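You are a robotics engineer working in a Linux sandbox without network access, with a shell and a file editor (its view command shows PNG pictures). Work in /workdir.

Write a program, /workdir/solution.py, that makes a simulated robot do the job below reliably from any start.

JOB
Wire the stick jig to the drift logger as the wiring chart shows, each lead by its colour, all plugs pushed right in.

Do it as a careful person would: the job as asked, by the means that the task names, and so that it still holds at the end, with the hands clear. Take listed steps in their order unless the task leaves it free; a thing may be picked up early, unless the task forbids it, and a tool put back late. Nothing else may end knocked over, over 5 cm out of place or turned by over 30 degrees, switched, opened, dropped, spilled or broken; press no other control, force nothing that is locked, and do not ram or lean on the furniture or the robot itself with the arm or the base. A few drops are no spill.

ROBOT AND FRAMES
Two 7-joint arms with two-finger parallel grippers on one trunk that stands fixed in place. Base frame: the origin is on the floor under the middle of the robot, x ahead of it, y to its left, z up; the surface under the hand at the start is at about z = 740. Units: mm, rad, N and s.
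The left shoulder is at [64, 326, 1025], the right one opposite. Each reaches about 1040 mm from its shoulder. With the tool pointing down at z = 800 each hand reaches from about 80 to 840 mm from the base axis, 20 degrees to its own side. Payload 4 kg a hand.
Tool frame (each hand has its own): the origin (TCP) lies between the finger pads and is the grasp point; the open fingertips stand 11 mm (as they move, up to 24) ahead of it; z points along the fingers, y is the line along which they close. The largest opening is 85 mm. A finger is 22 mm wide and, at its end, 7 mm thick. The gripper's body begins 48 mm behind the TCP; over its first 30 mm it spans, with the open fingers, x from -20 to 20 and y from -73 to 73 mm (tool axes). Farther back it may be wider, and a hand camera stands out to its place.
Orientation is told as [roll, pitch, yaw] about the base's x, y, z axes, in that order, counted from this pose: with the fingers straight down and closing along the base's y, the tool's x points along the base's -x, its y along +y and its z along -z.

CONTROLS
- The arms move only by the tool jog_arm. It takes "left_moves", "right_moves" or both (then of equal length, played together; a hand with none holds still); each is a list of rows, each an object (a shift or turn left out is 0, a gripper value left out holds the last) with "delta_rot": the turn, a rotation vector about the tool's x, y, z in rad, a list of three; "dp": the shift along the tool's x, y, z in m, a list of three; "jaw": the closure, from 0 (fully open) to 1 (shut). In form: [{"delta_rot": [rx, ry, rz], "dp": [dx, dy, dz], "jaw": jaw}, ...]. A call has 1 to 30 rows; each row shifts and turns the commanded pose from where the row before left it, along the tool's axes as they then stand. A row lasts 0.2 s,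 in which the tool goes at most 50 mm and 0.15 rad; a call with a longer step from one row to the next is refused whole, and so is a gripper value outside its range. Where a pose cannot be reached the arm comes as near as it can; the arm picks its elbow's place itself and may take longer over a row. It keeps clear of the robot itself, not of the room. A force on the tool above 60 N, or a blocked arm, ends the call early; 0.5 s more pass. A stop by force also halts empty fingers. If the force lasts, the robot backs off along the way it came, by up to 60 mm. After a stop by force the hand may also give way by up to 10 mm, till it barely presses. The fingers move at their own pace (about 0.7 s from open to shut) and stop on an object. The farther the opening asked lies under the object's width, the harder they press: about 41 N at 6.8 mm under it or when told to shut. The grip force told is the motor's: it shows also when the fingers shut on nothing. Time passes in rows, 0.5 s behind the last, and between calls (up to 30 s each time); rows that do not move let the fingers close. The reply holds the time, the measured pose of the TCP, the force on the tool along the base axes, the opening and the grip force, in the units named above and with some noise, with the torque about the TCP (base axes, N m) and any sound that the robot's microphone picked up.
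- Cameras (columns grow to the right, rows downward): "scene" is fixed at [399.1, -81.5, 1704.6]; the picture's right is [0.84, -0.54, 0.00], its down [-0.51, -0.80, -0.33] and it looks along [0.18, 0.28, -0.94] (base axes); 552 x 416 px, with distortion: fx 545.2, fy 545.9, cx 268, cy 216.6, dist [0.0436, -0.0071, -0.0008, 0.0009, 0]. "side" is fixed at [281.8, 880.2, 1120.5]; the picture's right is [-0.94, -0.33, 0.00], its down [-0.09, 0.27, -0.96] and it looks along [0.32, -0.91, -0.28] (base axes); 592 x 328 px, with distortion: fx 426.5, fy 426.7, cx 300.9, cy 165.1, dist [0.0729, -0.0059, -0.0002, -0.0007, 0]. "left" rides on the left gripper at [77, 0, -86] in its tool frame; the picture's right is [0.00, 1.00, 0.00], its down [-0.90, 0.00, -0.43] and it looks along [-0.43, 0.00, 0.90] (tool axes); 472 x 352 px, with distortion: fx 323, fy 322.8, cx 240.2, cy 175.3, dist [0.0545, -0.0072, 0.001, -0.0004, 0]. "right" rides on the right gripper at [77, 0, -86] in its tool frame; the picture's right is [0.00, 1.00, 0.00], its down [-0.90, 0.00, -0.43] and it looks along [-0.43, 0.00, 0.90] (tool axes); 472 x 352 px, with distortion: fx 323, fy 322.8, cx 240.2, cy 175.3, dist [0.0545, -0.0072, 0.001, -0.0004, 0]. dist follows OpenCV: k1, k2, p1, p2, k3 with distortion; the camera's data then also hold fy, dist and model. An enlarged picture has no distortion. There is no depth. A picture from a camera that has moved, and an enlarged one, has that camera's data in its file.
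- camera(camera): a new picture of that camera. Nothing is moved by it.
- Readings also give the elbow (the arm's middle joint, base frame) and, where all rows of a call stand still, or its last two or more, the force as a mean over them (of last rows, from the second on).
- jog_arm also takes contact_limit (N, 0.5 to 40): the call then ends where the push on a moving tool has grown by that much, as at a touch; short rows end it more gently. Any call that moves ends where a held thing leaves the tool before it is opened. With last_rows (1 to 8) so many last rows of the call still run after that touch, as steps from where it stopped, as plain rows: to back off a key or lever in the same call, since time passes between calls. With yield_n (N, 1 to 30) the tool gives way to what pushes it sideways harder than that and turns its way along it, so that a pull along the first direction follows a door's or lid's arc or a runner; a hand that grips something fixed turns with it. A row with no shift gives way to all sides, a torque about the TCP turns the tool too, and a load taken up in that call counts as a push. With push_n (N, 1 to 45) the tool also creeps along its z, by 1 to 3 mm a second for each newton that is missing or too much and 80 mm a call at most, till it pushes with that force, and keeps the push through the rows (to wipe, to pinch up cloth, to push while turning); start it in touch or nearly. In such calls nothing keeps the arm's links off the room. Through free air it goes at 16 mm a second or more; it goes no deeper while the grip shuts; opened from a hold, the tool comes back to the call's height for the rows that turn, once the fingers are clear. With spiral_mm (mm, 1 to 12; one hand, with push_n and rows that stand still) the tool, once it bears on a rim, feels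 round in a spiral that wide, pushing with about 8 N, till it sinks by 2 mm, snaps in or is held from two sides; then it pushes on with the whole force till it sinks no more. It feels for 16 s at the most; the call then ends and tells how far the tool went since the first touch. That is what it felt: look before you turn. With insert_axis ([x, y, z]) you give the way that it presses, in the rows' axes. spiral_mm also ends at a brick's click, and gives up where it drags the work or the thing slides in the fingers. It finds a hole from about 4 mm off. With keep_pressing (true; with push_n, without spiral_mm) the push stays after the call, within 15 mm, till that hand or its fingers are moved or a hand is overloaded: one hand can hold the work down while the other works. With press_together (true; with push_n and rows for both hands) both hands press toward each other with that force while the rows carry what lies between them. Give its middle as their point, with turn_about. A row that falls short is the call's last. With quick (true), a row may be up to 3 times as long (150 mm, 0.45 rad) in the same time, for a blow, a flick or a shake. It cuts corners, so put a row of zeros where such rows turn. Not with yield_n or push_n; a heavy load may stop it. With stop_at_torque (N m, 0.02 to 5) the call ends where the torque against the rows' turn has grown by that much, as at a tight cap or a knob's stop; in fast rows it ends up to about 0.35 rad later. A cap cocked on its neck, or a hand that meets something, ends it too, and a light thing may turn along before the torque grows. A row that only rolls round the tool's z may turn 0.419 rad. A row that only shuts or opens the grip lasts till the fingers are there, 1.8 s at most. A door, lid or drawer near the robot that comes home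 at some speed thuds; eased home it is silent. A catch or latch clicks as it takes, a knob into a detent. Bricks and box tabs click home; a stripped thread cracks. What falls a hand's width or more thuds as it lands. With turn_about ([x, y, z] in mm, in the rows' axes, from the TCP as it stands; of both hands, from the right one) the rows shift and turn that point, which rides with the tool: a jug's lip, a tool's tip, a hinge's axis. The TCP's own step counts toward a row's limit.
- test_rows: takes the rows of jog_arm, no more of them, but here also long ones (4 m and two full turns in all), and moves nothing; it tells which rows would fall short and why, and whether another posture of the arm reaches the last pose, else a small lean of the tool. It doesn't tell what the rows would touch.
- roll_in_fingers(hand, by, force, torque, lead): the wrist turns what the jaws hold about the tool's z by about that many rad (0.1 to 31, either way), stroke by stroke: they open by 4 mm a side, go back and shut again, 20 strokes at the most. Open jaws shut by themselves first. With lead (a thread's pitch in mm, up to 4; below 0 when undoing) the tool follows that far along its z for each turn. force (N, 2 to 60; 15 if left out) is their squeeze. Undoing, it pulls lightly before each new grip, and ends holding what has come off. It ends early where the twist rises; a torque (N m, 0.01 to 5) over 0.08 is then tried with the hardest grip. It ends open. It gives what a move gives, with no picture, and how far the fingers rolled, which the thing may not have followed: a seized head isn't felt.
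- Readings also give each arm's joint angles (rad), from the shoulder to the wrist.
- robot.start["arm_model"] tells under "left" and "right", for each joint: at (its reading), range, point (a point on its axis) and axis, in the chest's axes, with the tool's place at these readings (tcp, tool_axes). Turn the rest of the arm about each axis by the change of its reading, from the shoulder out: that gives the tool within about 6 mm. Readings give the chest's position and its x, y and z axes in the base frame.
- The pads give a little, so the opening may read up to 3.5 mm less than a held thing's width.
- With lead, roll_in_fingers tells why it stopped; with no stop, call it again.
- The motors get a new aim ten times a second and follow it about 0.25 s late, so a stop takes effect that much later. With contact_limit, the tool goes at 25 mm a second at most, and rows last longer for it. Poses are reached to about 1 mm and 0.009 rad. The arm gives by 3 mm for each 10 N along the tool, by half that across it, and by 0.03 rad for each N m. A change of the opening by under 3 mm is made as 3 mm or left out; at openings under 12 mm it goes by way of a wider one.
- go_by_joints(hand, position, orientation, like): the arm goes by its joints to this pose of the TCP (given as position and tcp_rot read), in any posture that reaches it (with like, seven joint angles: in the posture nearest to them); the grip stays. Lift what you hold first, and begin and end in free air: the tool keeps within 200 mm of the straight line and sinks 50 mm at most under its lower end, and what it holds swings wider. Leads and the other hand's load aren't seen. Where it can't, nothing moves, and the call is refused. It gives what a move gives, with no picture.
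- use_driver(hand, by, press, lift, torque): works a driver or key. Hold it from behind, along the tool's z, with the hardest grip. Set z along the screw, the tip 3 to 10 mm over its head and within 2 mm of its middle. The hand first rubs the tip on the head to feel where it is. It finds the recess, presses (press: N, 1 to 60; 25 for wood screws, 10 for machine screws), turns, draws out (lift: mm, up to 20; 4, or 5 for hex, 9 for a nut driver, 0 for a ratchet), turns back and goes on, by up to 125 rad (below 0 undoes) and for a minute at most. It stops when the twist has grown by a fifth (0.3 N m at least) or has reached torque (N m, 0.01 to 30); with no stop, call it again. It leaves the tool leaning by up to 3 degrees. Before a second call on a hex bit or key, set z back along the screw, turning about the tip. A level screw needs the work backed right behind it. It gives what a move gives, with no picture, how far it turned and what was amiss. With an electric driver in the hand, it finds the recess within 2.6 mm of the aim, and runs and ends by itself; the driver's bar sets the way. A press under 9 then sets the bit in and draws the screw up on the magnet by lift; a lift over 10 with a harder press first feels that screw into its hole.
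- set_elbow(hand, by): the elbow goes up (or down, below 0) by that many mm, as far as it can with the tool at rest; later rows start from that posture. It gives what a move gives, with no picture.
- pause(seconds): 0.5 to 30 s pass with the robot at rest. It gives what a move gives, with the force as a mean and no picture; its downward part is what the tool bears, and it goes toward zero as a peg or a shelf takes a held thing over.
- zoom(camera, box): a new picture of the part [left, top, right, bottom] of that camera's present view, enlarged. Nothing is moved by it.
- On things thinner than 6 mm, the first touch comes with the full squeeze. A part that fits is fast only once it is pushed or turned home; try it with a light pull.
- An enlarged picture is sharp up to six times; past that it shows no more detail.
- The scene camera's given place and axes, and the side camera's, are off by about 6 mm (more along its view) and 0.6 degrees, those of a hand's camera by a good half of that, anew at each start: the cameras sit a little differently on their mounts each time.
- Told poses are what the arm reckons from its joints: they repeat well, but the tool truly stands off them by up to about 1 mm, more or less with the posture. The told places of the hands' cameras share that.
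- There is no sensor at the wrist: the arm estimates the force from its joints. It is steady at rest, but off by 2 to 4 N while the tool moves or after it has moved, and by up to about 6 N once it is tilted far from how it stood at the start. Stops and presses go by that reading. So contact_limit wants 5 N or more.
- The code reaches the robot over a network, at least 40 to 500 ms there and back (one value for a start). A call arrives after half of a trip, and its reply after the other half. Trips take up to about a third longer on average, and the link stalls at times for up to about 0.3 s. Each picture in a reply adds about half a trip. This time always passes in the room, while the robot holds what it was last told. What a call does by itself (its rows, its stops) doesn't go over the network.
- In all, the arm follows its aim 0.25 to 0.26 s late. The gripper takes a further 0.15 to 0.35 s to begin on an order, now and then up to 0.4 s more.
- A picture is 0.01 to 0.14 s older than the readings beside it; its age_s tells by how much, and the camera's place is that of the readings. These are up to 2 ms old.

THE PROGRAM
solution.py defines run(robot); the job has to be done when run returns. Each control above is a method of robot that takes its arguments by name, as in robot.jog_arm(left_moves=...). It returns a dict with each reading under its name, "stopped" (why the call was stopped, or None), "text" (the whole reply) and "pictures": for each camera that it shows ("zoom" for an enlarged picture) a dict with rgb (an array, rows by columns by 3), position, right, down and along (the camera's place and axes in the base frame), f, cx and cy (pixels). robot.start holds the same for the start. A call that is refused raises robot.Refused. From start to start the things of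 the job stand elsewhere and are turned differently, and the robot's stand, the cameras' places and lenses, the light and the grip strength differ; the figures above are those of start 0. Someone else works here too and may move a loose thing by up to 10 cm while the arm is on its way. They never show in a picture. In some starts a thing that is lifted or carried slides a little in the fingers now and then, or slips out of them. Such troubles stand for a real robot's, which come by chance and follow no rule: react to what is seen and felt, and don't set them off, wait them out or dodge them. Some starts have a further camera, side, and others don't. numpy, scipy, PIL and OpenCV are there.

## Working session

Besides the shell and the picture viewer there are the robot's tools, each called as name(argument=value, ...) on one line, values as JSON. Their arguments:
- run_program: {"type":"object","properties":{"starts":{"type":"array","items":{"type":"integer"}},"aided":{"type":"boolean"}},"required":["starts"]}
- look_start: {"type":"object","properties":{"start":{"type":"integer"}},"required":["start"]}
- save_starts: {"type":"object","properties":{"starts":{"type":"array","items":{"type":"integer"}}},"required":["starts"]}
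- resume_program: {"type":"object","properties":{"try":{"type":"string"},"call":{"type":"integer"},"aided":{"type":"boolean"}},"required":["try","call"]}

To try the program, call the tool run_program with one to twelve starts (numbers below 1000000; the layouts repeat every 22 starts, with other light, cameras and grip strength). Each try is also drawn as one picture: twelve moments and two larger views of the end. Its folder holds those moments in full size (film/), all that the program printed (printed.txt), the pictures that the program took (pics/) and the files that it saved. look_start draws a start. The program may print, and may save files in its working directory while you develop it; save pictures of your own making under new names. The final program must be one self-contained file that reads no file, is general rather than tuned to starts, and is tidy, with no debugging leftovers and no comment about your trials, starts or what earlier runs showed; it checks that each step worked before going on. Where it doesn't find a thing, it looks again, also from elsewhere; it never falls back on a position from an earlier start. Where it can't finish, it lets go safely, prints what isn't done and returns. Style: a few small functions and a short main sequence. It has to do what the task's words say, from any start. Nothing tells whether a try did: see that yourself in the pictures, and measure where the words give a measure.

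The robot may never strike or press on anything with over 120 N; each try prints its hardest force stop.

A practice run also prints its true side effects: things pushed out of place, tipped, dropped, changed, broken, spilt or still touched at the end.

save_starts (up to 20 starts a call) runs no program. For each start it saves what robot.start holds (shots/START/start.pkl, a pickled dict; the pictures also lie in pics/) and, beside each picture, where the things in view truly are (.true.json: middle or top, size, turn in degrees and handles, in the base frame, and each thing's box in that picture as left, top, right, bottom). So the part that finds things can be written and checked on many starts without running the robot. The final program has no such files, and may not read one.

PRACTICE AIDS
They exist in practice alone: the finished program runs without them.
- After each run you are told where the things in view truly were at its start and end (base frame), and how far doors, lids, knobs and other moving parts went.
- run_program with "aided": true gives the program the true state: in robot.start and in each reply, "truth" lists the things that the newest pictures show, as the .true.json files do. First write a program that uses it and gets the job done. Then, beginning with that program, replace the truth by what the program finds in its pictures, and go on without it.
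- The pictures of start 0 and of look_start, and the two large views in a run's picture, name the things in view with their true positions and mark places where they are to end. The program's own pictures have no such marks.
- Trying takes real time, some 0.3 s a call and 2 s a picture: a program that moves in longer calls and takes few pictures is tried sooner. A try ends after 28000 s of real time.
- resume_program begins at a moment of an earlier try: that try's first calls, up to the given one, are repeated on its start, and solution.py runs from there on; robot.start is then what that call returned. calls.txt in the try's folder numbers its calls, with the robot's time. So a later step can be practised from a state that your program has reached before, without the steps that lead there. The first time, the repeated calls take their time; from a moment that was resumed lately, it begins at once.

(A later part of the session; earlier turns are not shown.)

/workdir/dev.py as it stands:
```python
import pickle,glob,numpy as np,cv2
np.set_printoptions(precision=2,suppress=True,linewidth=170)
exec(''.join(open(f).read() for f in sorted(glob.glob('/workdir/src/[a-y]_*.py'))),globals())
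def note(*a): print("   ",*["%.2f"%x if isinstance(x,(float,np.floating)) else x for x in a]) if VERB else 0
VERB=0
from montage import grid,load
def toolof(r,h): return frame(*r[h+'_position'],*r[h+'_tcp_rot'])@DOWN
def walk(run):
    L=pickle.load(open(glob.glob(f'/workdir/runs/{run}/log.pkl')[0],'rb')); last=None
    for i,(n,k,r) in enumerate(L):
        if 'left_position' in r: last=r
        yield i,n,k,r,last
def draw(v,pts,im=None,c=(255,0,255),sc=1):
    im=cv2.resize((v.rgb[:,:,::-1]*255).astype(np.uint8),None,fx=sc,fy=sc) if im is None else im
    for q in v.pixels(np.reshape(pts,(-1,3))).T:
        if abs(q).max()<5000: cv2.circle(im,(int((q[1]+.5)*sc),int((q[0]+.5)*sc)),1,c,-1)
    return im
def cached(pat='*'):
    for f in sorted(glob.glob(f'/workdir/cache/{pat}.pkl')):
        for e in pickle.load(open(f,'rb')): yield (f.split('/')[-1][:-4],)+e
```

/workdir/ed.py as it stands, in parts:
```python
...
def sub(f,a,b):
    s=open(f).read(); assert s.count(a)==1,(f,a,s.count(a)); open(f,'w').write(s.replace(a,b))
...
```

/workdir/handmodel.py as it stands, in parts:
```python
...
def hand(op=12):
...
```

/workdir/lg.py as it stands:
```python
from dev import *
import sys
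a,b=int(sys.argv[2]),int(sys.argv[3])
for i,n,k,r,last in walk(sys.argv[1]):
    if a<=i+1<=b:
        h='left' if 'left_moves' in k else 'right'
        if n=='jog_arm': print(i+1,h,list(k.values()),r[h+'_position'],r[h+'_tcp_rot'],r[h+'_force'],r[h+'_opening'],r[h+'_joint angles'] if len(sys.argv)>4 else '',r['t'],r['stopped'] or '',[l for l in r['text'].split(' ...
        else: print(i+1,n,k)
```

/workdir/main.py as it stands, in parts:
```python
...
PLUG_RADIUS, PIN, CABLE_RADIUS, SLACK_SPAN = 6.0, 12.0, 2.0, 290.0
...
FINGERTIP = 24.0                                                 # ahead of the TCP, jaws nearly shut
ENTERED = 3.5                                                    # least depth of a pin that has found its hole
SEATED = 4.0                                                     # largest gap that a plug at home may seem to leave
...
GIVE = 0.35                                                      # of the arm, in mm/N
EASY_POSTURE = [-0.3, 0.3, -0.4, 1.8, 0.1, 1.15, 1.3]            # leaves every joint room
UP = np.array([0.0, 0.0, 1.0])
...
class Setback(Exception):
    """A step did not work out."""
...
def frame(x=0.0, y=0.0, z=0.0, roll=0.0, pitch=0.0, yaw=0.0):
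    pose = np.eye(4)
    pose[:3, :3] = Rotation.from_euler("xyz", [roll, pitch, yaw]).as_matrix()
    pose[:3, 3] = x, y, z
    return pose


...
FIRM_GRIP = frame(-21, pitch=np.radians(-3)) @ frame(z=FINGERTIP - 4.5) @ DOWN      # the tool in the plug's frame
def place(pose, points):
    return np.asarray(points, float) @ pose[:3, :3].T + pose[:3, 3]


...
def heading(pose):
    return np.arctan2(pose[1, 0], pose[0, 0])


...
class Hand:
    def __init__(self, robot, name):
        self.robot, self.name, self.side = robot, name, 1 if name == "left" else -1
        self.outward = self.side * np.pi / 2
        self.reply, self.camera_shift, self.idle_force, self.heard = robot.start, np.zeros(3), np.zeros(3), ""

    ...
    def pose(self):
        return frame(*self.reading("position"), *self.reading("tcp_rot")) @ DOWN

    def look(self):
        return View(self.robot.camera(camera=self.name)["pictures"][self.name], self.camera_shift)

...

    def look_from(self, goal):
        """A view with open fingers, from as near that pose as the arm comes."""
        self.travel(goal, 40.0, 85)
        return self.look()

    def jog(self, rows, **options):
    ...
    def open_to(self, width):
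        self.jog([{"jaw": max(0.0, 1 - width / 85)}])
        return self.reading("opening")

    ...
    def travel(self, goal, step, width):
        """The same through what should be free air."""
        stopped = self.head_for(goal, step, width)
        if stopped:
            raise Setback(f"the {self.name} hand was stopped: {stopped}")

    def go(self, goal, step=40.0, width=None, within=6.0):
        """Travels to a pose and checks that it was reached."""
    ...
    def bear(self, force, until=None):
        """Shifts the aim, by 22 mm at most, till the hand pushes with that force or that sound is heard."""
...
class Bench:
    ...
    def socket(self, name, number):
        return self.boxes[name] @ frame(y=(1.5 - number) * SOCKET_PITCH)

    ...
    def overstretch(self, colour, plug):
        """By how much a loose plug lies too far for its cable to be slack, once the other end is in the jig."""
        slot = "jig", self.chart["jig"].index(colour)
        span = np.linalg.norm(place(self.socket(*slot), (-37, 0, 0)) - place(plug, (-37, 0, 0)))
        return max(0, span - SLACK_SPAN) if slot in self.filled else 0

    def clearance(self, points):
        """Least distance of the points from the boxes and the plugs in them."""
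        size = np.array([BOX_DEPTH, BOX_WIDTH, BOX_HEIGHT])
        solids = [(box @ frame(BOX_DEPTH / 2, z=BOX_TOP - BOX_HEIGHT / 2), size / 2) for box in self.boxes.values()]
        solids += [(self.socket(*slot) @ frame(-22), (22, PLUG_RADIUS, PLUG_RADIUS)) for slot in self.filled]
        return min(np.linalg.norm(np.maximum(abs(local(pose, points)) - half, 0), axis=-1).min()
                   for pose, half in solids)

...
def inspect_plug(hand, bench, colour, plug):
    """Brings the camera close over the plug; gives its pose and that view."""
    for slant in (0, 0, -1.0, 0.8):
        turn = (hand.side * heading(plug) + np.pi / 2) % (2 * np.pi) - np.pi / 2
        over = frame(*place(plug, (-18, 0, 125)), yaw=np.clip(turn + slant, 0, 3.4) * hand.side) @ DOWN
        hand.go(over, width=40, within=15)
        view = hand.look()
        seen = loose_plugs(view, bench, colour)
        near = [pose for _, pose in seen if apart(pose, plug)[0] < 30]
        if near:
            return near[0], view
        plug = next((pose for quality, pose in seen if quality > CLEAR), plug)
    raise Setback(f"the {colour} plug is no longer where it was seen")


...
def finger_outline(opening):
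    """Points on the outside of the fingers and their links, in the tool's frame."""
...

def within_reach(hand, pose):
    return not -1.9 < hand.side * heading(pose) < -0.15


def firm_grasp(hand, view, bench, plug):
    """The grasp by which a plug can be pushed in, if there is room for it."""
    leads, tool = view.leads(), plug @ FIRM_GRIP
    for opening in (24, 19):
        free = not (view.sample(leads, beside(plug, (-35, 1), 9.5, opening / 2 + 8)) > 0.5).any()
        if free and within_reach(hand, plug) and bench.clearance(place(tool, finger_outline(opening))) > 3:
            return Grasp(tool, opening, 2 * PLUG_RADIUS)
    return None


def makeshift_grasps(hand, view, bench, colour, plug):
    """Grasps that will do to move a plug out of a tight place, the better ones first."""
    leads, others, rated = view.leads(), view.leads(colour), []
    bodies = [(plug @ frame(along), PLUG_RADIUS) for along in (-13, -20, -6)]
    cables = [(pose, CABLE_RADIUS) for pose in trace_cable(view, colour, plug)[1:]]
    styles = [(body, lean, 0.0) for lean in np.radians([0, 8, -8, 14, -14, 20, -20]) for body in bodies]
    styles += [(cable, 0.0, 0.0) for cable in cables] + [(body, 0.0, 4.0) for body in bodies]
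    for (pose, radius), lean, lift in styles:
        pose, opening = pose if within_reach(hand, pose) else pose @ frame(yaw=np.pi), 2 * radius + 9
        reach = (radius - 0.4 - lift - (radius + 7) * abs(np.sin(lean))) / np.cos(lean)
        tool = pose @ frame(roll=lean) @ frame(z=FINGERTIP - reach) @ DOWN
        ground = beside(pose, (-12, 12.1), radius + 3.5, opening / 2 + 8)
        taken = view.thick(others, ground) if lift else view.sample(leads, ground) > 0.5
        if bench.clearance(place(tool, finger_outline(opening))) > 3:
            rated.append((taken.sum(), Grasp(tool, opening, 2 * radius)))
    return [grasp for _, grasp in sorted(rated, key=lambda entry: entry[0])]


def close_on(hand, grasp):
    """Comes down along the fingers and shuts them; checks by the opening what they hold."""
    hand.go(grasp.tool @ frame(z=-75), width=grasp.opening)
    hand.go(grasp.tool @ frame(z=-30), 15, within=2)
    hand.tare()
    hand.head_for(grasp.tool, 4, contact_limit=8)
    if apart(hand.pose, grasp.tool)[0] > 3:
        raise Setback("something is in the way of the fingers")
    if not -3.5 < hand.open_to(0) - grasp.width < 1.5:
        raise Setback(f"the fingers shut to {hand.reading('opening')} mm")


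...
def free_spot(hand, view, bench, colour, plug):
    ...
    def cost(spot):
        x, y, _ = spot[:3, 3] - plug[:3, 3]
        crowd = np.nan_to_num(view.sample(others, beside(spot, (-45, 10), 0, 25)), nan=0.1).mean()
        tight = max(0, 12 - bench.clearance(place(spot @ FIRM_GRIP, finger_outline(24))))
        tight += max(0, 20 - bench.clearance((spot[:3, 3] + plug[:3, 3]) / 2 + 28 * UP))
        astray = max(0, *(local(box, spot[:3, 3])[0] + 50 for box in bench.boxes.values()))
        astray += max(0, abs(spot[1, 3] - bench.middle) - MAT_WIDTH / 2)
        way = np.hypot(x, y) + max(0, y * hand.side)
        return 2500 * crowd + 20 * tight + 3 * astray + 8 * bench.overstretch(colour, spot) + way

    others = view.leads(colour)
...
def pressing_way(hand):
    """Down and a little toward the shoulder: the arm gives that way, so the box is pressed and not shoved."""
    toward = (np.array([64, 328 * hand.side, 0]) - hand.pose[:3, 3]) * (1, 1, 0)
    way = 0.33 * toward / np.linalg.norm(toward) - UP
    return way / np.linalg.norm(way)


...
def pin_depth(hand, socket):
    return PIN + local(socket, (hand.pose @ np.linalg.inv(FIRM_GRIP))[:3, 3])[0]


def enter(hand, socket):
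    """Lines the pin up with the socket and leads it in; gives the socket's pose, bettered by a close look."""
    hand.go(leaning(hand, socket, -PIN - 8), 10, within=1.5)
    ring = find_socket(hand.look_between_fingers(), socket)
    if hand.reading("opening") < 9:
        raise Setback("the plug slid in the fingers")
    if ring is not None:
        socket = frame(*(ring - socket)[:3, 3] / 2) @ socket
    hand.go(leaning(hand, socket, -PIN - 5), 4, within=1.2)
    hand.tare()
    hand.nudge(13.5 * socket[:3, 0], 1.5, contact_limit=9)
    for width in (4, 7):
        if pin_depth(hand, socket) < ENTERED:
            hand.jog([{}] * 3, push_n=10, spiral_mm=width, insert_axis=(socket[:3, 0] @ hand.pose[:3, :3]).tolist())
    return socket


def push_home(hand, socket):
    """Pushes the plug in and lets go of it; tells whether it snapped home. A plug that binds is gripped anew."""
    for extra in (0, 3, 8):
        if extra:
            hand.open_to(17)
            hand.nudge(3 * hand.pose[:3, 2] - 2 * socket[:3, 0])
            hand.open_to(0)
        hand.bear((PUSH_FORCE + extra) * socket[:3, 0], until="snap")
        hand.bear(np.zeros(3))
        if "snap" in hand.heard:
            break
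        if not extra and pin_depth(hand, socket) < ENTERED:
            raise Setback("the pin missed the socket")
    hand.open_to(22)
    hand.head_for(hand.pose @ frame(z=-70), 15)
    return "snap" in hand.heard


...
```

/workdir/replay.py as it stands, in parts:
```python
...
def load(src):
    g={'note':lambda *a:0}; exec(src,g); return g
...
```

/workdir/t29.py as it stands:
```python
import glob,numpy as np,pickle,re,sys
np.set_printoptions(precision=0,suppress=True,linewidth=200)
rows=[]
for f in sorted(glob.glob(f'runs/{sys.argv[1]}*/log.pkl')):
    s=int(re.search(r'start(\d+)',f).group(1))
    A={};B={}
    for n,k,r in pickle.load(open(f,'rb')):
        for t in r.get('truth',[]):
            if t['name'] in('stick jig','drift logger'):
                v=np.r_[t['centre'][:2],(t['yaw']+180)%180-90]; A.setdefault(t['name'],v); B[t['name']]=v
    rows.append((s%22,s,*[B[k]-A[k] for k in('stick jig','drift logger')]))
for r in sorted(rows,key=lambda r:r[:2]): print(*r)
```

```bash
cd /workdir && cat ed.py replay.py && cp main.py main_029.py && python - <<'E'
from ed import *
f='main.py'
sub(f,'''EASY_POSTURE =''','''WRIST, REACH = 310.0, 725.0                                      # the wrist behind the TCP, and from the shoulder
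EASY_POSTURE =''')
sub(f,'''        self.outward = self.side * np.pi / 2
''','''        self.outward, self.shoulder = self.side * np.pi / 2, np.array([64.0, 328.0 * self.side, 1025.0])
''')
sub(f,'''    def look_from(self, goal):
        """A view with open fingers, from as near that pose as the arm comes."""
        self.travel(goal, 40.0, 85)
        return self.look()
''','''    def look_from(self, goal, width=85):
        """A view with open fingers, from as near that pose as the arm comes."""
        self.travel(goal, 40.0, width)
        return self.look()

    def overreach(self, tool):
        """By how much a grasp, or the way down to it, lies beyond the arm's reach."""
        wrist = place(tool, [(0, 0, -WRIST), (0, 0, -WRIST - APPROACH)])
        return max(0, np.linalg.norm(wrist - self.shoulder, axis=1).max() - REACH)
''')
sub(f,'''ENTERED = 3.5 ''','''APPROACH = 75.0                                                  # the straight way down to a grasp
ENTERED = 3.5 ''')
sub(f,'''        hand.go(over, width=40, within=15)
        view = hand.look()
''','''        view = hand.look_from(over, 40)
''')
sub(f,'''def within_reach(hand, pose):
    return not -1.9 < hand.side * heading(pose) < -0.15
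''','''def wrist_turns_to(hand, pose):
    return not -1.9 < hand.side * heading(pose) < -0.15


def has_room(hand, bench, tool, opening):
    return not hand.overreach(tool) and bench.clearance(place(tool, finger_outline(opening))) > 3
''')
sub(f,'''if free and within_reach(hand, plug) and bench.clearance(place(tool, finger_outline(opening))) > 3:''','''if free and wrist_turns_to(hand, plug) and has_room(hand, bench, tool, opening):''')
sub(f,'''pose if within_reach(hand, pose) else''','''pose if wrist_turns_to(hand, pose) else''')
sub(f,'''        if bench.clearance(place(tool, finger_outline(opening))) > 3:
            rated''','''        if has_room(hand, bench, tool, opening):
            rated''')
sub(f,'''frame(z=-75), width=grasp.opening''','''frame(z=-APPROACH), width=grasp.opening''')
sub(f,'''        return 2500 * crowd + 20 * tight + 3 * astray + 8 * bench.overstretch(colour, spot) + way
''','''        far = bench.overstretch(colour, spot) + hand.overreach(frame(10) @ spot @ FIRM_GRIP)
        return 2500 * crowd + 20 * tight + 3 * astray + 8 * far + way
''')
sub(f,'''    toward = (np.array([64, 328 * hand.side, 0]) - hand.pose[:3, 3]) * (1, 1, 0)''','''    toward = (hand.shoulder - hand.pose[:3, 3]) * (1, 1, 0)''')
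sub(f,'''            hand.open_to(0)
        hand.bear((PUSH''','''            if hand.open_to(0) < PLUG_RADIUS:
                raise Setback("the plug fell from the fingers")
        hand.bear((PUSH''')
sub(f,'''        if not extra and pin_depth(hand, socket) < ENTERED:
''','''        if not extra and not ENTERED < pin_depth(hand, socket) < PIN + 3:
''')
sub(f,'''insert_axis=(socket[:3, 0] @ hand.pose[:3, :3]).tolist())
    return socket
''','''insert_axis=(socket[:3, 0] @ hand.pose[:3, :3]).tolist())
    if pin_depth(hand, socket) > PIN + 3 and "snap" not in hand.heard:
        raise Setback("the plug slid in the fingers")
    return socket
''')
E
diff main_029.py main.py | grep -c '^>' ; python -c "import ast;ast.parse(open('main.py').read())"; awk 'length>120' main.py; grep -h "chest position" -r start0 2>/dev/null | head -2; python - <<'E'
import pickle,glob
print(sorted({tuple(pickle.load(open(f,'rb'))['chest position']) for f in glob.glob('/workdir/shots/*/start.pkl')})[::6])
E
```

```text
import re
A,V,H,J=['/workdir/src/'+f for f in('a_head.py','b_vision.py','c_hand.py','d_job.py')]
def sub(f,a,b):
    s=open(f).read(); assert s.count(a)==1,(f,a,s.count(a)); open(f,'w').write(s.replace(a,b))
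def func(f,name,new):
    s=open(f).read(); m=re.search(r'^def %s\(.*?(?=\n\n\n|\n?\Z)'%name,s,re.S|re.M); assert m,name
    open(f,'w').write(s[:m.start()]+new.strip('\n')+s[m.end():] if new else s[:m.start()]+s[m.end()+3:])
import sys,glob,pickle,numpy as np,json
def load(src):
    g={'note':lambda *a:0}; exec(src,g); return g
class Refused(Exception): pass
class Fake:
    Refused=Refused
    def __init__(s,L,start): s.L=L; s.i=0; s.calls=[]; s.start=start
    def __getattr__(s,name):
        def call(**k):
            n,a,r=s.L[s.i]; s.i+=1
            assert n==name,(s.i,n,name)
            s.calls.append((name,k)); return r
        return call
def flat(x):
    if isinstance(x,dict): return [v for k in sorted(x) for v in flat(x[k])]
    if isinstance(x,(list,tuple)): return [v for y in x for v in flat(y)]
    return [float(x)] if not isinstance(x,str) else []
old=''.join(open(f).read() for f in sorted(glob.glob('src_026/[a-y]_*.py')))
for run in sys.argv[1:]:
    L=pickle.load(open(f'runs/{run}/log.pkl','rb')); s=int(run.split('start')[1])%22
    st=pickle.load(open(f'shots/{s}/start.pkl','rb'))
    out=[]
    for src in(old,open('main.py').read()):
        f=Fake(L,st); load(src)['run'](f); out.append(f.calls)
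    d=max(np.abs(np.array(flat(a[1]))-flat(b[1])).max(initial=0) for a,b in zip(*out))
    print(run,len(L),len(out[0]),len(out[1]),'max diff',d)
28
[(-0.2, -0.1, 1024.7), (-0.1, 0.0, 1024.9), (-0.0, -0.1, 1024.7), (0.0, 0.1, 1024.8), (0.1, 0.0, 1024.8), (0.2, 0.1, 1024.8)]
```

```bash
cd /workdir && sed -i 's/328.0 \* self.side/326.0 * self.side/' main.py && sed -i "s#^old=.*#old=open('main_027.py').read()#" replay.py && timeout 550 python replay.py $(ls runs | grep ^026) 2>&1 | tail -12
```

```text
All four leads are wired as the chart shows.
All four leads are wired as the chart shows.
026_start131 345 345 345 max diff 0.0006839432373986487
All four leads are wired as the chart shows.
All four leads are wired as the chart shows.
026_start136 363 363 363 max diff 0.0006874011755410026
All four leads are wired as the chart shows.
All four leads are wired as the chart shows.
026_start193 370 370 370 max diff 0.0007108378889823241
All four leads are wired as the chart shows.
All four leads are wired as the chart shows.
026_start215 377 377 377 max diff 0.0007125426673275648
```

```bash
cd /workdir && cat main.py inject.py devwrap.py > solution.py
```

```text
(no output)
```

run_program(starts=[308,303,304,306,309,310,311,312], aided=true)

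```text
start 308: the program ran to its end; ended at 615 s after 391 calls; force stops 0; side effects: none; picture: runs/030_start308/film.png
truly, at the start (base frame, mm): yellow lead middle [541.0, 155.0, 742.0]; yellow plug middle [542.0, 344.0, 746.0], turned -180.0 degrees; yellow plug middle [541.0, -35.0, 746.0], turned 180.0 degrees; blue lead middle [670.0, 153.0, 742.0]; blue plug middle [673.0, 343.0, 746.0], turned 179.0 degrees; blue plug middle [666.0, -36.0, 746.0], turned 179.0 degrees; green lead middle [495.0, 104.0, 742.0]; green plug middle [484.0, 294.0, 746.0], turned -176.0 degrees; green plug middle [508.0, -85.0, 746.0], turned -176.0 degrees; red lead middle [593.0, 153.0, 742.0]; red plug middle [604.0, 342.0, 746.0], turned 177.0 degrees; red plug middle [584.0, -36.0, 746.0], turned 177.0 degrees; button pad middle [517.0, 427.0, 755.0], turned -90.0 degrees; lock ring middle [542.0, -221.0, 773.0], turned -90.0 degrees; direction pad middle [517.0, 481.0, 754.0], turned -90.0 degrees; menu key strip middle [577.0, 454.0, 754.0], turned -90.0 degrees
truly, at the end (base frame, mm): yellow lead middle [550.0, 133.0, 752.0]; yellow plug middle [662.0, 258.0, 774.0], turned 101.0 degrees; yellow plug middle [534.0, -47.0, 746.0], turned -167.0 degrees; blue lead middle [547.0, 201.0, 751.0]; blue plug middle [668.0, 228.0, 774.0], turned 100.0 degrees; blue plug middle [600.0, 101.0, 746.0], turned -130.0 degrees; green lead middle [530.0, 124.0, 753.0]; green plug middle [674.0, 197.0, 774.0], turned 101.0 degrees; green plug middle [499.0, -36.0, 746.0], turned -167.0 degrees; red lead middle [550.0, 115.0, 754.0]; red plug middle [680.0, 167.0, 774.0], turned 100.0 degrees; red plug middle [557.0, -35.0, 746.0], turned -150.0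 degrees; lock ring middle [542.0, -221.0, 773.0], turned -90.0 degrees; handheld middle [530.0, -305.0, 760.0], turned -90.0 degrees; button pad middle [517.0, 427.0, 755.0], turned -90.0 degrees; lock ring middle [542.0, -389.0, 773.0], turned -90.0 degrees
Not done: the blue plug is not right in the logger (the right hand cannot reach [589. 109. 840.]). Still to be wired: logger socket 1, logger socket 2, logger socket 3, logger socket 4.
391 calls;  78 dropped; 187 dropped; 267 right hand was stopped: stopped in row 3; 304 right hand cannot reach [589. 109. 840.]; 314 right hand cannot reach [580. 117. 840.]; 324 right hand cannot reach [589. 109. 840.]; 334 right hand cannot reach [589. 109. 840.]; 344

start 303: the program ran to its end; ended at 983 s after 564 calls; force stops 0; side effects: none; picture: runs/030_start303/film.png
truly, at the start (base frame, mm): yellow lead middle [531.0, 109.0, 742.0]; yellow plug middle [540.0, 298.0, 746.0], turned 177.0 degrees; yellow plug middle [522.0, -81.0, 746.0], turned 177.0 degrees; blue lead middle [598.0, 19.0, 742.0]; blue plug middle [614.0, 208.0, 746.0], turned 175.0 degrees; blue plug middle [582.0, -170.0, 746.0], turned 175.0 degrees; green lead middle [506.0, 30.0, 742.0]; green plug middle [494.0, 219.0, 746.0], turned -176.0 degrees; green plug middle [521.0, -159.0, 746.0], turned -176.0 degrees; red lead middle [701.0, -52.0, 742.0]; red plug middle [654.0, 132.0, 746.0], turned -165.0 degrees; red plug middle [749.0, -235.0, 746.0], turned -166.0 degrees; lock ring middle [542.0, -271.0, 773.0], turned -90.0 degrees; handheld middle [530.0, -355.0, 760.0], turned -90.0 degrees; new stick middle [655.0, -243.0, 762.0], turned -90.0 degrees; button pad middle [517.0, 377.0, 755.0], turned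 -90.0 degrees
truly, at the end (base frame, mm): yellow lead middle [606.0, 102.0, 764.0]; yellow plug middle [690.0, 215.0, 774.0], turned 90.0 degrees; yellow plug middle [692.0, -15.0, 774.0], turned -31.0 degrees; blue lead middle [593.0, 106.0, 759.0]; blue plug middle [689.0, 184.0, 774.0], turned 85.0 degrees; blue plug middle [690.0, 46.0, 774.0], turned 92.0 degrees; green lead middle [602.0, 59.0, 763.0]; green plug middle [690.0, 153.0, 774.0], turned 90.0 degrees; green plug middle [693.0, -46.0, 774.0], turned -88.0 degrees; red lead middle [594.0, 50.0, 759.0]; red plug middle [690.0, 122.0, 774.0], turned -90.0 degrees; red plug middle [691.0, 15.0, 774.0], turned 93.0 degrees; lock ring middle [542.0, -271.0, 773.0], turned -90.0 degrees; button pad middle [517.0, 377.0, 755.0], turned -90.0 degrees; direction pad middle [517.0, 431.0, 754.0], turned -90.0 degrees; handheld middle [530.0, -355.0, 760.0], turned -90.0 degrees
All four leads are wired as the chart shows.
564 calls;  83 dropped; 125 dropped; 196 plug slid in fingers; 269 pin missed socket; 375 dropped

start 304: the program ran to its end; ended at 837 s after 459 calls; force stops 0; side effects: none; picture: runs/030_start304/film.png
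truly, at the start (base frame, mm): yellow lead middle [531.0, 39.0, 742.0]; yellow plug middle [521.0, 228.0, 746.0], turned -177.0 degrees; yellow plug middle [541.0, -150.0, 746.0], turned -177.0 degrees; blue lead middle [651.0, 65.0, 742.0]; blue plug middle [684.0, 252.0, 746.0], turned 170.0 degrees; blue plug middle [618.0, -121.0, 746.0], turned 170.0 degrees; green lead middle [480.0, 49.0, 742.0]; green plug middle [482.0, 238.0, 746.0], turned 179.0 degrees; green plug middle [479.0, -141.0, 746.0], turned 180.0 degrees; red lead middle [564.0, -30.0, 742.0]; red plug middle [556.0, 159.0, 746.0], turned -177.0 degrees; red plug middle [573.0, -220.0, 746.0], turned -177.0 degrees; button pad middle [517.0, 327.0, 755.0], turned -90.0 degrees; lock ring middle [542.0, -321.0, 773.0], turned -90.0 degrees; direction pad middle [517.0, 381.0, 754.0], turned -90.0 degrees; menu key strip middle [577.0, 354.0, 754.0], turned -90.0 degrees
truly, at the end (base frame, mm): yellow lead middle [599.0, 51.0, 763.0]; yellow plug middle [676.0, 172.0, 774.0], turned 96.0 degrees; yellow plug middle [691.0, -63.0, 774.0], turned -88.0 degrees; blue lead middle [589.0, 59.0, 758.0]; blue plug middle [679.0, 141.0, 774.0], turned -83.0 degrees; green lead middle [596.0, 13.0, 763.0]; green plug middle [682.0, 110.0, 774.0], turned 96.0 degrees; green plug middle [691.0, -94.0, 774.0], turned 89.0 degrees; red lead middle [590.0, 15.0, 756.0]; red plug middle [685.0, 80.0, 774.0], turned 95.0 degrees; red plug middle [691.0, -33.0, 774.0], turned -85.0 degrees; lock ring middle [542.0, -321.0, 773.0], turned -90.0 degrees; direction pad middle [517.0, 381.0, 754.0], turned -90.0 degrees; button pad middle [517.0, 327.0, 755.0], turned -90.0 degrees; handheld middle [530.0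, -405.0, 760.0], turned -90.0 degrees; menu key strip middle [577.0, 354.0, 754.0], turned -90.0 degrees
All four leads are wired as the chart shows.
459 calls; 116 dropped; 146 dropped; 259 pin missed socket; 365 dropped; 397 pin missed socket

start 306: the program ran to its end; ended at 591 s after 417 calls; force stops 0; side effects: none; picture: runs/030_start306/film.png
truly, at the start (base frame, mm): yellow lead middle [536.0, -18.0, 742.0]; yellow plug middle [530.0, 172.0, 746.0], turned -178.0 degrees; yellow plug middle [543.0, -207.0, 746.0], turned -178.0 degrees; blue lead middle [680.0, -71.0, 742.0]; blue plug middle [616.0, 107.0, 746.0], turned -161.0 degrees; blue plug middle [743.0, -250.0, 746.0], turned -161.0 degrees; green lead middle [489.0, -25.0, 742.0]; green plug middle [492.0, 165.0, 746.0], turned 179.0 degrees; green plug middle [486.0, -214.0, 746.0], turned 179.0 degrees; red lead middle [561.0, 56.0, 742.0]; red plug middle [568.0, 245.0, 746.0], turned 178.0 degrees; red plug middle [556.0, -133.0, 746.0], turned 178.0 degrees; button pad middle [517.0, 327.0, 755.0], turned -90.0 degrees; lock ring middle [542.0, -321.0, 773.0], turned -90.0 degrees; menu key strip middle [577.0, 354.0, 754.0], turned -90.0 degrees; direction pad middle [517.0, 381.0, 754.0], turned -90.0 degrees
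truly, at the end (base frame, mm): yellow lead middle [547.0, 16.0, 751.0]; yellow plug middle [650.0, 154.0, 774.0], turned 106.0 degrees; yellow plug middle [530.0, -167.0, 746.0], turned -170.0 degrees; blue lead middle [599.0, 41.0, 751.0]; blue plug middle [659.0, 124.0, 774.0], turned 106.0 degrees; blue plug middle [699.0, -2.0, 746.0], turned 23.0 degrees; green lead middle [544.0, -33.0, 753.0]; green plug middle [667.0, 94.0, 774.0], turned 106.0 degrees; green plug middle [482.0, -208.0, 746.0], turned 170.0 degrees; red lead middle [559.0, -48.0, 751.0]; red plug middle [676.0, 64.0, 774.0], turned 106.0 degrees; red plug middle [563.0, -219.0, 746.0], turned -160.0 degrees; lock ring middle [542.0, -321.0, 773.0], turned -90.0 degrees; direction pad middle [517.0, 381.0, 754.0], turned -90.0 degrees; button pad middle [517.0, 327.0, 755.0], turned -90.0 degrees; handheld middle [530.0, -405.0, 760.0], turned -90.0 degrees
Not done: the blue plug is not right in the logger (there is no room for the fingers). Still to be wired: logger socket 1, logger socket 2, logger socket 3, logger socket 4.
417 calls;  87 dropped; 265 plug fell from fingers; 313 there is no room for fingers; 325 there is no room for fingers; 337 there is no room for fingers; 349 there is no room for fingers; 361 there is no room for fingers; 373 there is no room for fingers; 385 there is no

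start 309: the program ran to its end; ended at 725 s after 494 calls; force stops 0; side effects: none; picture: runs/030_start309/film.png
truly, at the start (base frame, mm): yellow lead middle [531.0, 34.0, 742.0]; yellow plug middle [521.0, 223.0, 746.0], turned -177.0 degrees; yellow plug middle [543.0, -155.0, 746.0], turned -177.0 degrees; blue lead middle [633.0, -2.0, 742.0]; blue plug middle [610.0, 186.0, 746.0], turned -173.0 degrees; blue plug middle [656.0, -190.0, 746.0], turned -173.0 degrees; green lead middle [498.0, -12.0, 742.0]; green plug middle [488.0, 177.0, 746.0], turned -177.0 degrees; green plug middle [509.0, -201.0, 746.0], turned -177.0 degrees; red lead middle [587.0, 9.0, 742.0]; red plug middle [570.0, 197.0, 746.0], turned -175.0 degrees; red plug middle [606.0, -180.0, 746.0], turned -175.0 degrees; lock ring middle [542.0, -321.0, 773.0], turned -90.0 degrees; new stick middle [655.0, -293.0, 762.0], turned -90.0 degrees; handheld middle [530.0, -405.0, 760.0], turned -90.0 degrees; new stick middle [655.0, -347.0, 762.0], turned -90.0 degrees
truly, at the end (base frame, mm): yellow lead middle [598.0, 46.0, 765.0]; yellow plug middle [673.0, 171.0, 774.0], turned 88.0 degrees; yellow plug middle [690.0, -63.0, 774.0], turned 87.0 degrees; blue lead middle [588.0, 54.0, 757.0]; blue plug middle [672.0, 140.0, 774.0], turned 88.0 degrees; blue plug middle [689.0, -1.0, 774.0], turned 87.0 degrees; green lead middle [592.0, 8.0, 763.0]; green plug middle [671.0, 109.0, 774.0], turned -92.0 degrees; green plug middle [690.0, -94.0, 774.0], turned 90.0 degrees; red lead middle [593.0, 10.0, 762.0]; red plug middle [670.0, 78.0, 774.0], turned 88.0 degrees; red plug middle [689.0, -32.0, 774.0], turned -60.0 degrees; lock ring middle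 [542.0, -321.0, 773.0], turned -90.0 degrees; direction pad middle [517.0, 381.0, 754.0], turned -90.0 degrees; button pad middle [517.0, 327.0, 755.0], turned -90.0 degrees; handheld middle [530.0, -405.0, 760.0], turned -90.0 degrees
All four leads are wired as the chart shows.
494 calls;  81 dropped; 154 pin missed socket; 329 dropped; 426 dropped

start 310: the program ran to its end; ended at 846 s after 451 calls; force stops 0; side effects: none; picture: runs/030_start310/film.png
truly, at the start (base frame, mm): yellow lead middle [536.0, -34.0, 742.0]; yellow plug middle [535.0, 156.0, 746.0], turned -179.0 degrees; yellow plug middle [538.0, -223.0, 746.0], turned -179.0 degrees; blue lead middle [658.0, -74.0, 742.0]; blue plug middle [639.0, 114.0, 746.0], turned -175.0 degrees; blue plug middle [675.0, -263.0, 746.0], turned -175.0 degrees; green lead middle [488.0, -10.0, 742.0]; green plug middle [475.0, 179.0, 746.0], turned -176.0 degrees; green plug middle [503.0, -199.0, 746.0], turned -176.0 degrees; red lead middle [588.0, -72.0, 742.0]; red plug middle [579.0, 117.0, 746.0], turned -177.0 degrees; red plug middle [598.0, -261.0, 746.0], turned -177.0 degrees; button pad middle [517.0, 277.0, 755.0], turned -90.0 degrees; lock ring middle [542.0, -371.0, 773.0], turned -90.0 degrees; direction pad middle [517.0, 331.0, 754.0], turned -90.0 degrees; menu key strip middle [577.0, 304.0, 754.0], turned -90.0 degrees
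truly, at the end (base frame, mm): yellow lead middle [594.0, -6.0, 759.0]; yellow plug middle [668.0, 113.0, 774.0], turned 87.0 degrees; yellow plug middle [690.0, -113.0, 774.0], turned 89.0 degrees; blue lead middle [590.0, -5.0, 759.0]; blue plug middle [666.0, 83.0, 774.0], turned 86.0 degrees; blue plug middle [690.0, -51.0, 774.0], turned 90.0 degrees; green lead middle [586.0, -52.0, 764.0]; green plug middle [664.0, 52.0, 774.0], turned -92.0 degrees; green plug middle [690.0, -144.0, 774.0], turned 90.0 degrees; red lead middle [583.0, -49.0, 762.0]; red plug middle [662.0, 21.0, 774.0], turned -94.0 degrees; red plug middle [690.0, -82.0, 774.0], turned -90.0 degrees; lock ring middle [542.0, -371.0, 773.0], turned -90.0 degrees; direction pad middle [517.0, 331.0, 754.0], turned -90.0 degrees; button pad middle [517.0, 277.0, 755.0], turned -90.0 degrees; menu key strip middle [577.0, 304.0, 754.0], turned -90.0 degrees
All four leads are wired as the chart shows.
451 calls;  39 dropped; 106 pin missed socket; 262 dropped; 281 dropped; 369 right hand was stopped: stopped in row 1

start 311: the program ran to its end; ended at 753 s after 480 calls; force stops 0; side effects: none; picture: runs/030_start311/film.png
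truly, at the start (base frame, mm): yellow lead middle [529.0, 31.0, 742.0]; yellow plug middle [524.0, 221.0, 746.0], turned -178.0 degrees; yellow plug middle [535.0, -158.0, 746.0], turned -178.0 degrees; blue lead middle [630.0, 19.0, 742.0]; blue plug middle [622.0, 208.0, 746.0], turned -178.0 degrees; blue plug middle [636.0, -170.0, 746.0], turned -178.0 degrees; green lead middle [483.0, 33.0, 742.0]; green plug middle [486.0, 223.0, 746.0], turned 179.0 degrees; green plug middle [481.0, -156.0, 746.0], turned 179.0 degrees; red lead middle [579.0, 16.0, 742.0]; red plug middle [578.0, 206.0, 746.0], turned -179.0 degrees; red plug middle [581.0, -173.0, 746.0], turned -179.0 degrees; button pad middle [517.0, 327.0, 755.0], turned -90.0 degrees; lock ring middle [542.0, -321.0, 773.0], turned -90.0 degrees; direction pad middle [517.0, 381.0, 754.0], turned -90.0 degrees; menu key strip middle [577.0, 354.0, 754.0], turned -90.0 degrees
truly, at the end (base frame, mm): yellow lead middle [604.0, 55.0, 764.0]; yellow plug middle [690.0, 164.0, 774.0], turned 90.0 degrees; yellow plug middle [690.0, -63.0, 774.0], turned 89.0 degrees; blue lead middle [597.0, 50.0, 757.0]; blue plug middle [690.0, 133.0, 774.0], turned 90.0 degrees; blue plug middle [690.0, -1.0, 774.0], turned 90.0 degrees; green lead middle [598.0, 7.0, 763.0]; green plug middle [690.0, 102.0, 774.0], turned 90.0 degrees; green plug middle [690.0, -94.0, 774.0], turned -88.0 degrees; red lead middle [595.0, 10.0, 757.0]; red plug middle [689.0, 71.0, 774.0], turned 90.0 degrees; red plug middle [690.0, -32.0, 774.0], turned 13.0 degrees; lock ring middle [542.0, -321.0, 773.0], turned -90.0 degrees; direction pad middle [517.0, 381.0, 754.0], turned -90.0 degrees; button pad middle [517.0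, 327.0, 755.0], turned -90.0 degrees; handheld middle [530.0, -405.0, 760.0], turned -90.0 degrees
All four leads are wired as the chart shows.
480 calls; 110 dropped; 209 dropped; 319 dropped; 386 pin missed socket

start 312: the program ran to its end; ended at 662 s after 461 calls; force stops 0; side effects: none; picture: runs/030_start312/film.png
truly, at the start (base frame, mm): yellow lead middle [532.0, 5.0, 742.0]; yellow plug middle [535.0, 195.0, 746.0], turned 179.0 degrees; yellow plug middle [531.0, -184.0, 746.0], turned 179.0 degrees; blue lead middle [689.0, -18.0, 742.0]; blue plug middle [670.0, 171.0, 746.0], turned -174.0 degrees; blue plug middle [710.0, -206.0, 746.0], turned -174.0 degrees; green lead middle [486.0, 29.0, 742.0]; green plug middle [487.0, 218.0, 746.0], turned -180.0 degrees; green plug middle [487.0, -161.0, 746.0], turned -180.0 degrees; red lead middle [587.0, -6.0, 742.0]; red plug middle [579.0, 183.0, 746.0], turned -177.0 degrees; red plug middle [598.0, -195.0, 746.0], turned -177.0 degrees; button pad middle [517.0, 327.0, 755.0], turned -90.0 degrees; menu key strip middle [577.0, 354.0, 754.0], turned -90.0 degrees; direction pad middle [517.0, 381.0, 754.0], turned -90.0 degrees; plug-in stick module middle [639.0, 327.0, 756.0], turned -90.0 degrees
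truly, at the end (base frame, mm): yellow lead middle [603.0, 51.0, 764.0]; yellow plug middle [690.0, 164.0, 774.0], turned 90.0 degrees; yellow plug middle [690.0, -63.0, 774.0], turned 86.0 degrees; blue lead middle [596.0, 46.0, 757.0]; blue plug middle [690.0, 133.0, 774.0], turned 90.0 degrees; blue plug middle [689.0, -2.0, 774.0], turned -85.0 degrees; green lead middle [597.0, 5.0, 765.0]; green plug middle [690.0, 102.0, 774.0], turned 90.0 degrees; green plug middle [690.0, -94.0, 774.0], turned -89.0 degrees; red lead middle [591.0, 14.0, 758.0]; red plug middle [690.0, 71.0, 774.0], turned 90.0 degrees; red plug middle [690.0, -33.0, 774.0], turned 60.0 degrees; lock ring middle [542.0, -321.0, 773.0], turned -90.0 degrees; direction pad middle [517.0, 381.0, 754.0], turned -90.0 degrees; button pad middle [517.0, 327.0, 755.0], turned -90.0 degrees; handheld middle [530.0, -405.0, 760.0], turned -90.0 degrees
All four leads are wired as the chart shows.
461 calls;  52 dropped; 130 dropped; 193 left hand was stopped: stopped in row 3 ; 296 dropped
```

```bash
cd /workdir && cp main_027.py solution.py; python t29.py 030; for s in 308 306; do echo == $s; grep -v -E "find_box|plug_gaps" runs/030_start$s/notes.txt | awk '$1>235 && $1<330' | cut -c1-150 | sed 's/array//g'; done; python lg.py 030_start308 296 305 j | cut -c1-330
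```

```text
0 308 [ 0. -1.  0.] [0. 0. 0.]
1 309 [0. 0. 0.] [0. 0. 0.]
2 310 [ 2. -1. -1.] [0. 0. 0.]
3 311 [0. 0. 0.] [0. 0. 0.]
4 312 [0. 0. 0.] [0. 0. 0.]
17 303 [0. 0. 0.] [ 2. -1.  2.]
18 304 [0. 0. 0.] [1. 0. 0.]
20 306 [ 0. -1.  0.] [21.  3.  3.]
== 308
237 inspect_plug blue [([679.8, -56.6, 746. , -52.6])]
237 firm_grasp None
237 free_spot blue [637.8 -56.6 746.  -67.1]
247 move_clear logger blue 0 None
251 search_plug blue logger [640.4 -56.8 746.  -56.8]
253 inspect_plug blue [([640.4, -57.3, 746. , -56.4])]
253 firm_grasp ('G', ([628.3, -38.9, 765.5, 123.6]), 24, 12.0)
253 INJECT skew -2.89 -5.80 -2.87
267 stopped stopped in row 3 (right hand): the held thing left the tool; the commanded pose is now the
267 SETBACK the right hand was stopped: stopped in row 3 (right hand): the held thing left the tool; the commanded pose is now the measured one
282 search_plug blue logger [655.2 138.8 746.   43.5]
284 inspect_plug blue [([654.7, 137.5, 746. ,  42.9])]
284 firm_grasp None
284 free_spot blue [612.7  97.5 746.  -67.1]
293 move_clear logger blue 2 None
299 search_plug blue logger [608.6  91.5 746.  -41.9]
301 inspect_plug blue [([608.6,  91.5, 746. , -41.8])]
301 firm_grasp ('G', ([592.2, 106.2, 765.5, 138.2]), 24, 12.0)
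304 SETBACK the right hand cannot reach [589. 109. 840.]
309 search_plug blue logger [608.4  91.7 746.  -42.1]
311 inspect_plug blue [([608.6,  91.7, 746. , -42. ])]
311 firm_grasp ('G', ([592.2, 106.4, 765.5, 138. ]), 24, 12.0)
311 INJECT skew 2.50 -8.79 -0.19
314 SETBACK the right hand cannot reach [580. 117. 840.]
319 search_plug blue logger [608.5  91.7 746.  -42. ]
321 inspect_plug blue [([608.5,  91.6, 746. , -42.1])]
321 firm_grasp ('G', ([592.2, 106.4, 765.5, 137.9]), 24, 12.0)
324 SETBACK the right hand cannot reach [589. 109. 840.]
329 search_plug blue logger [608.4  91.7 746.  -42. ]
== 306
239 find_socket [700.   -1.5 773.8   0.3]
241 stopped stopped in row 8 (right hand): the force on the tool changed by as much as was asked; the 
241 pin_depth -3.46
242 stopped stopped in row 3 (right hand): it sank and bears again, or is held from two sides; the com
242 pin_depth 12.86
242 pin_depth 12.86
250 pin_depth 10.13
265 SETBACK the plug fell from the fingers
281 search_plug blue logger [696.1 -10.9 746.  -72.4]
283 inspect_plug blue [([695.6, -11.8, 746. , -72.5])]
283 firm_grasp None
288 slide_back logger 0 None
288 move_clear logger blue 1 None
296 search_plug blue logger [704.5 -11.8 746.  -64.8]
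298 inspect_plug blue [([703.9, -13. , 746. , -65.1])]
298 firm_grasp None
303 slide_back logger 0 None
303 move_clear logger blue 2 None
311 search_plug blue logger [704.  -12.1 746.  -65. ]
313 inspect_plug blue [([703.5, -12.6, 746. , -65.3])]
313 firm_grasp None
313 SETBACK there is no room for the fingers
323 search_plug blue logger [704.  -11.9 746.  -65. ]
325 inspect_plug blue [([703.7, -12.5, 746. , -65.2])]
325 firm_grasp None
325 SETBACK there is no room for the fingers
296 right [15] [542.2, 75.5, 1007.4] [-0.019, -0.288, 0.142] [-0.6, 0.0, 2.4] 85.2 [1.269, 1.316, 2.147, 1.14, -1.567, 1.906, -3.056] 511.2  ['right hand out of reach, approached as far as the arm can: row 15 (row 15: joint 7 at its end (1 is at the shoulder); short by 14.0 mm and 0.14 rad)', "right joints allow a turn about the
297 camera {'camera': 'right'}
298 right [14] [541.8, 73.7, 1007.0] [-0.019, -0.288, 0.131] [0.1, 1.0, 2.2] 85.2 [1.262, 1.328, 2.171, 1.145, -1.587, 1.925, -3.063] 512.6  ['right hand out of reach, approached as far as the arm can: row 1 (row 1: joint 7 at its end (1 is at the shoulder); short by 6.0 mm and 0.122 rad)', "right joints allow a turn about the t
299 camera {'camera': 'right'}
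300 right [7] [541.8, 73.9, 1006.8] [-0.019, -0.288, 0.131] [0.0, 0.8, 2.2] 40.0 [1.264, 1.328, 2.171, 1.143, -1.587, 1.923, -3.063] 514.7  ['right hand out of reach, approached as far as the arm can: row 1 (row 1: joint 7 at its end (1 is at the shoulder); short by 21.0 mm and 0.122 rad)', "right joints allow a turn about the t
301 camera {'camera': 'right'}
302 right [7] [541.1, 74.4, 1005.1] [-0.019, -0.287, 0.131] [0.4, 0.1, 2.0] 23.9 [1.274, 1.318, 2.143, 1.148, -1.56, 1.902, -3.061] 516.6  ['right hand out of reach, approached as far as the arm can: row 1 (row 1: joint 7 at its end (1 is at the shoulder); short by 24.0 mm and 0.122 rad)', "right joints allow a turn about the to
303 right [7] [541.1, 74.4, 1005.0] [-0.019, -0.287, 0.131] [0.4, 0.0, 1.8] 23.9 [1.274, 1.319, 2.143, 1.148, -1.56, 1.902, -3.061] 517.5  ['right hand out of reach, approached as far as the arm can: row 1 (row 1: joint 7 at its end (1 is at the shoulder); short by 25.0 mm and 0.122 rad)', "right joints allow a turn about the to
304 right [7] [541.0, 74.4, 1005.0] [-0.019, -0.287, 0.131] [0.5, 0.1, 1.9] 23.9 [1.274, 1.319, 2.143, 1.148, -1.56, 1.902, -3.061] 518.4  ['right hand out of reach, approached as far as the arm can: row 1 (row 1: joint 7 at its end (1 is at the shoulder); short by 25.0 mm and 0.122 rad)', "right joints allow a turn about the to
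305 right [1] [541.1, 74.4, 1005.0] [-0.019, -0.287, 0.131] [0.3, 0.0, 2.0] 23.9 [1.274, 1.319, 2.143, 1.148, -1.56, 1.902, -3.061] 519.3  ["right joints allow a turn about the tool's z of: [0.0, -6.109]"]
```

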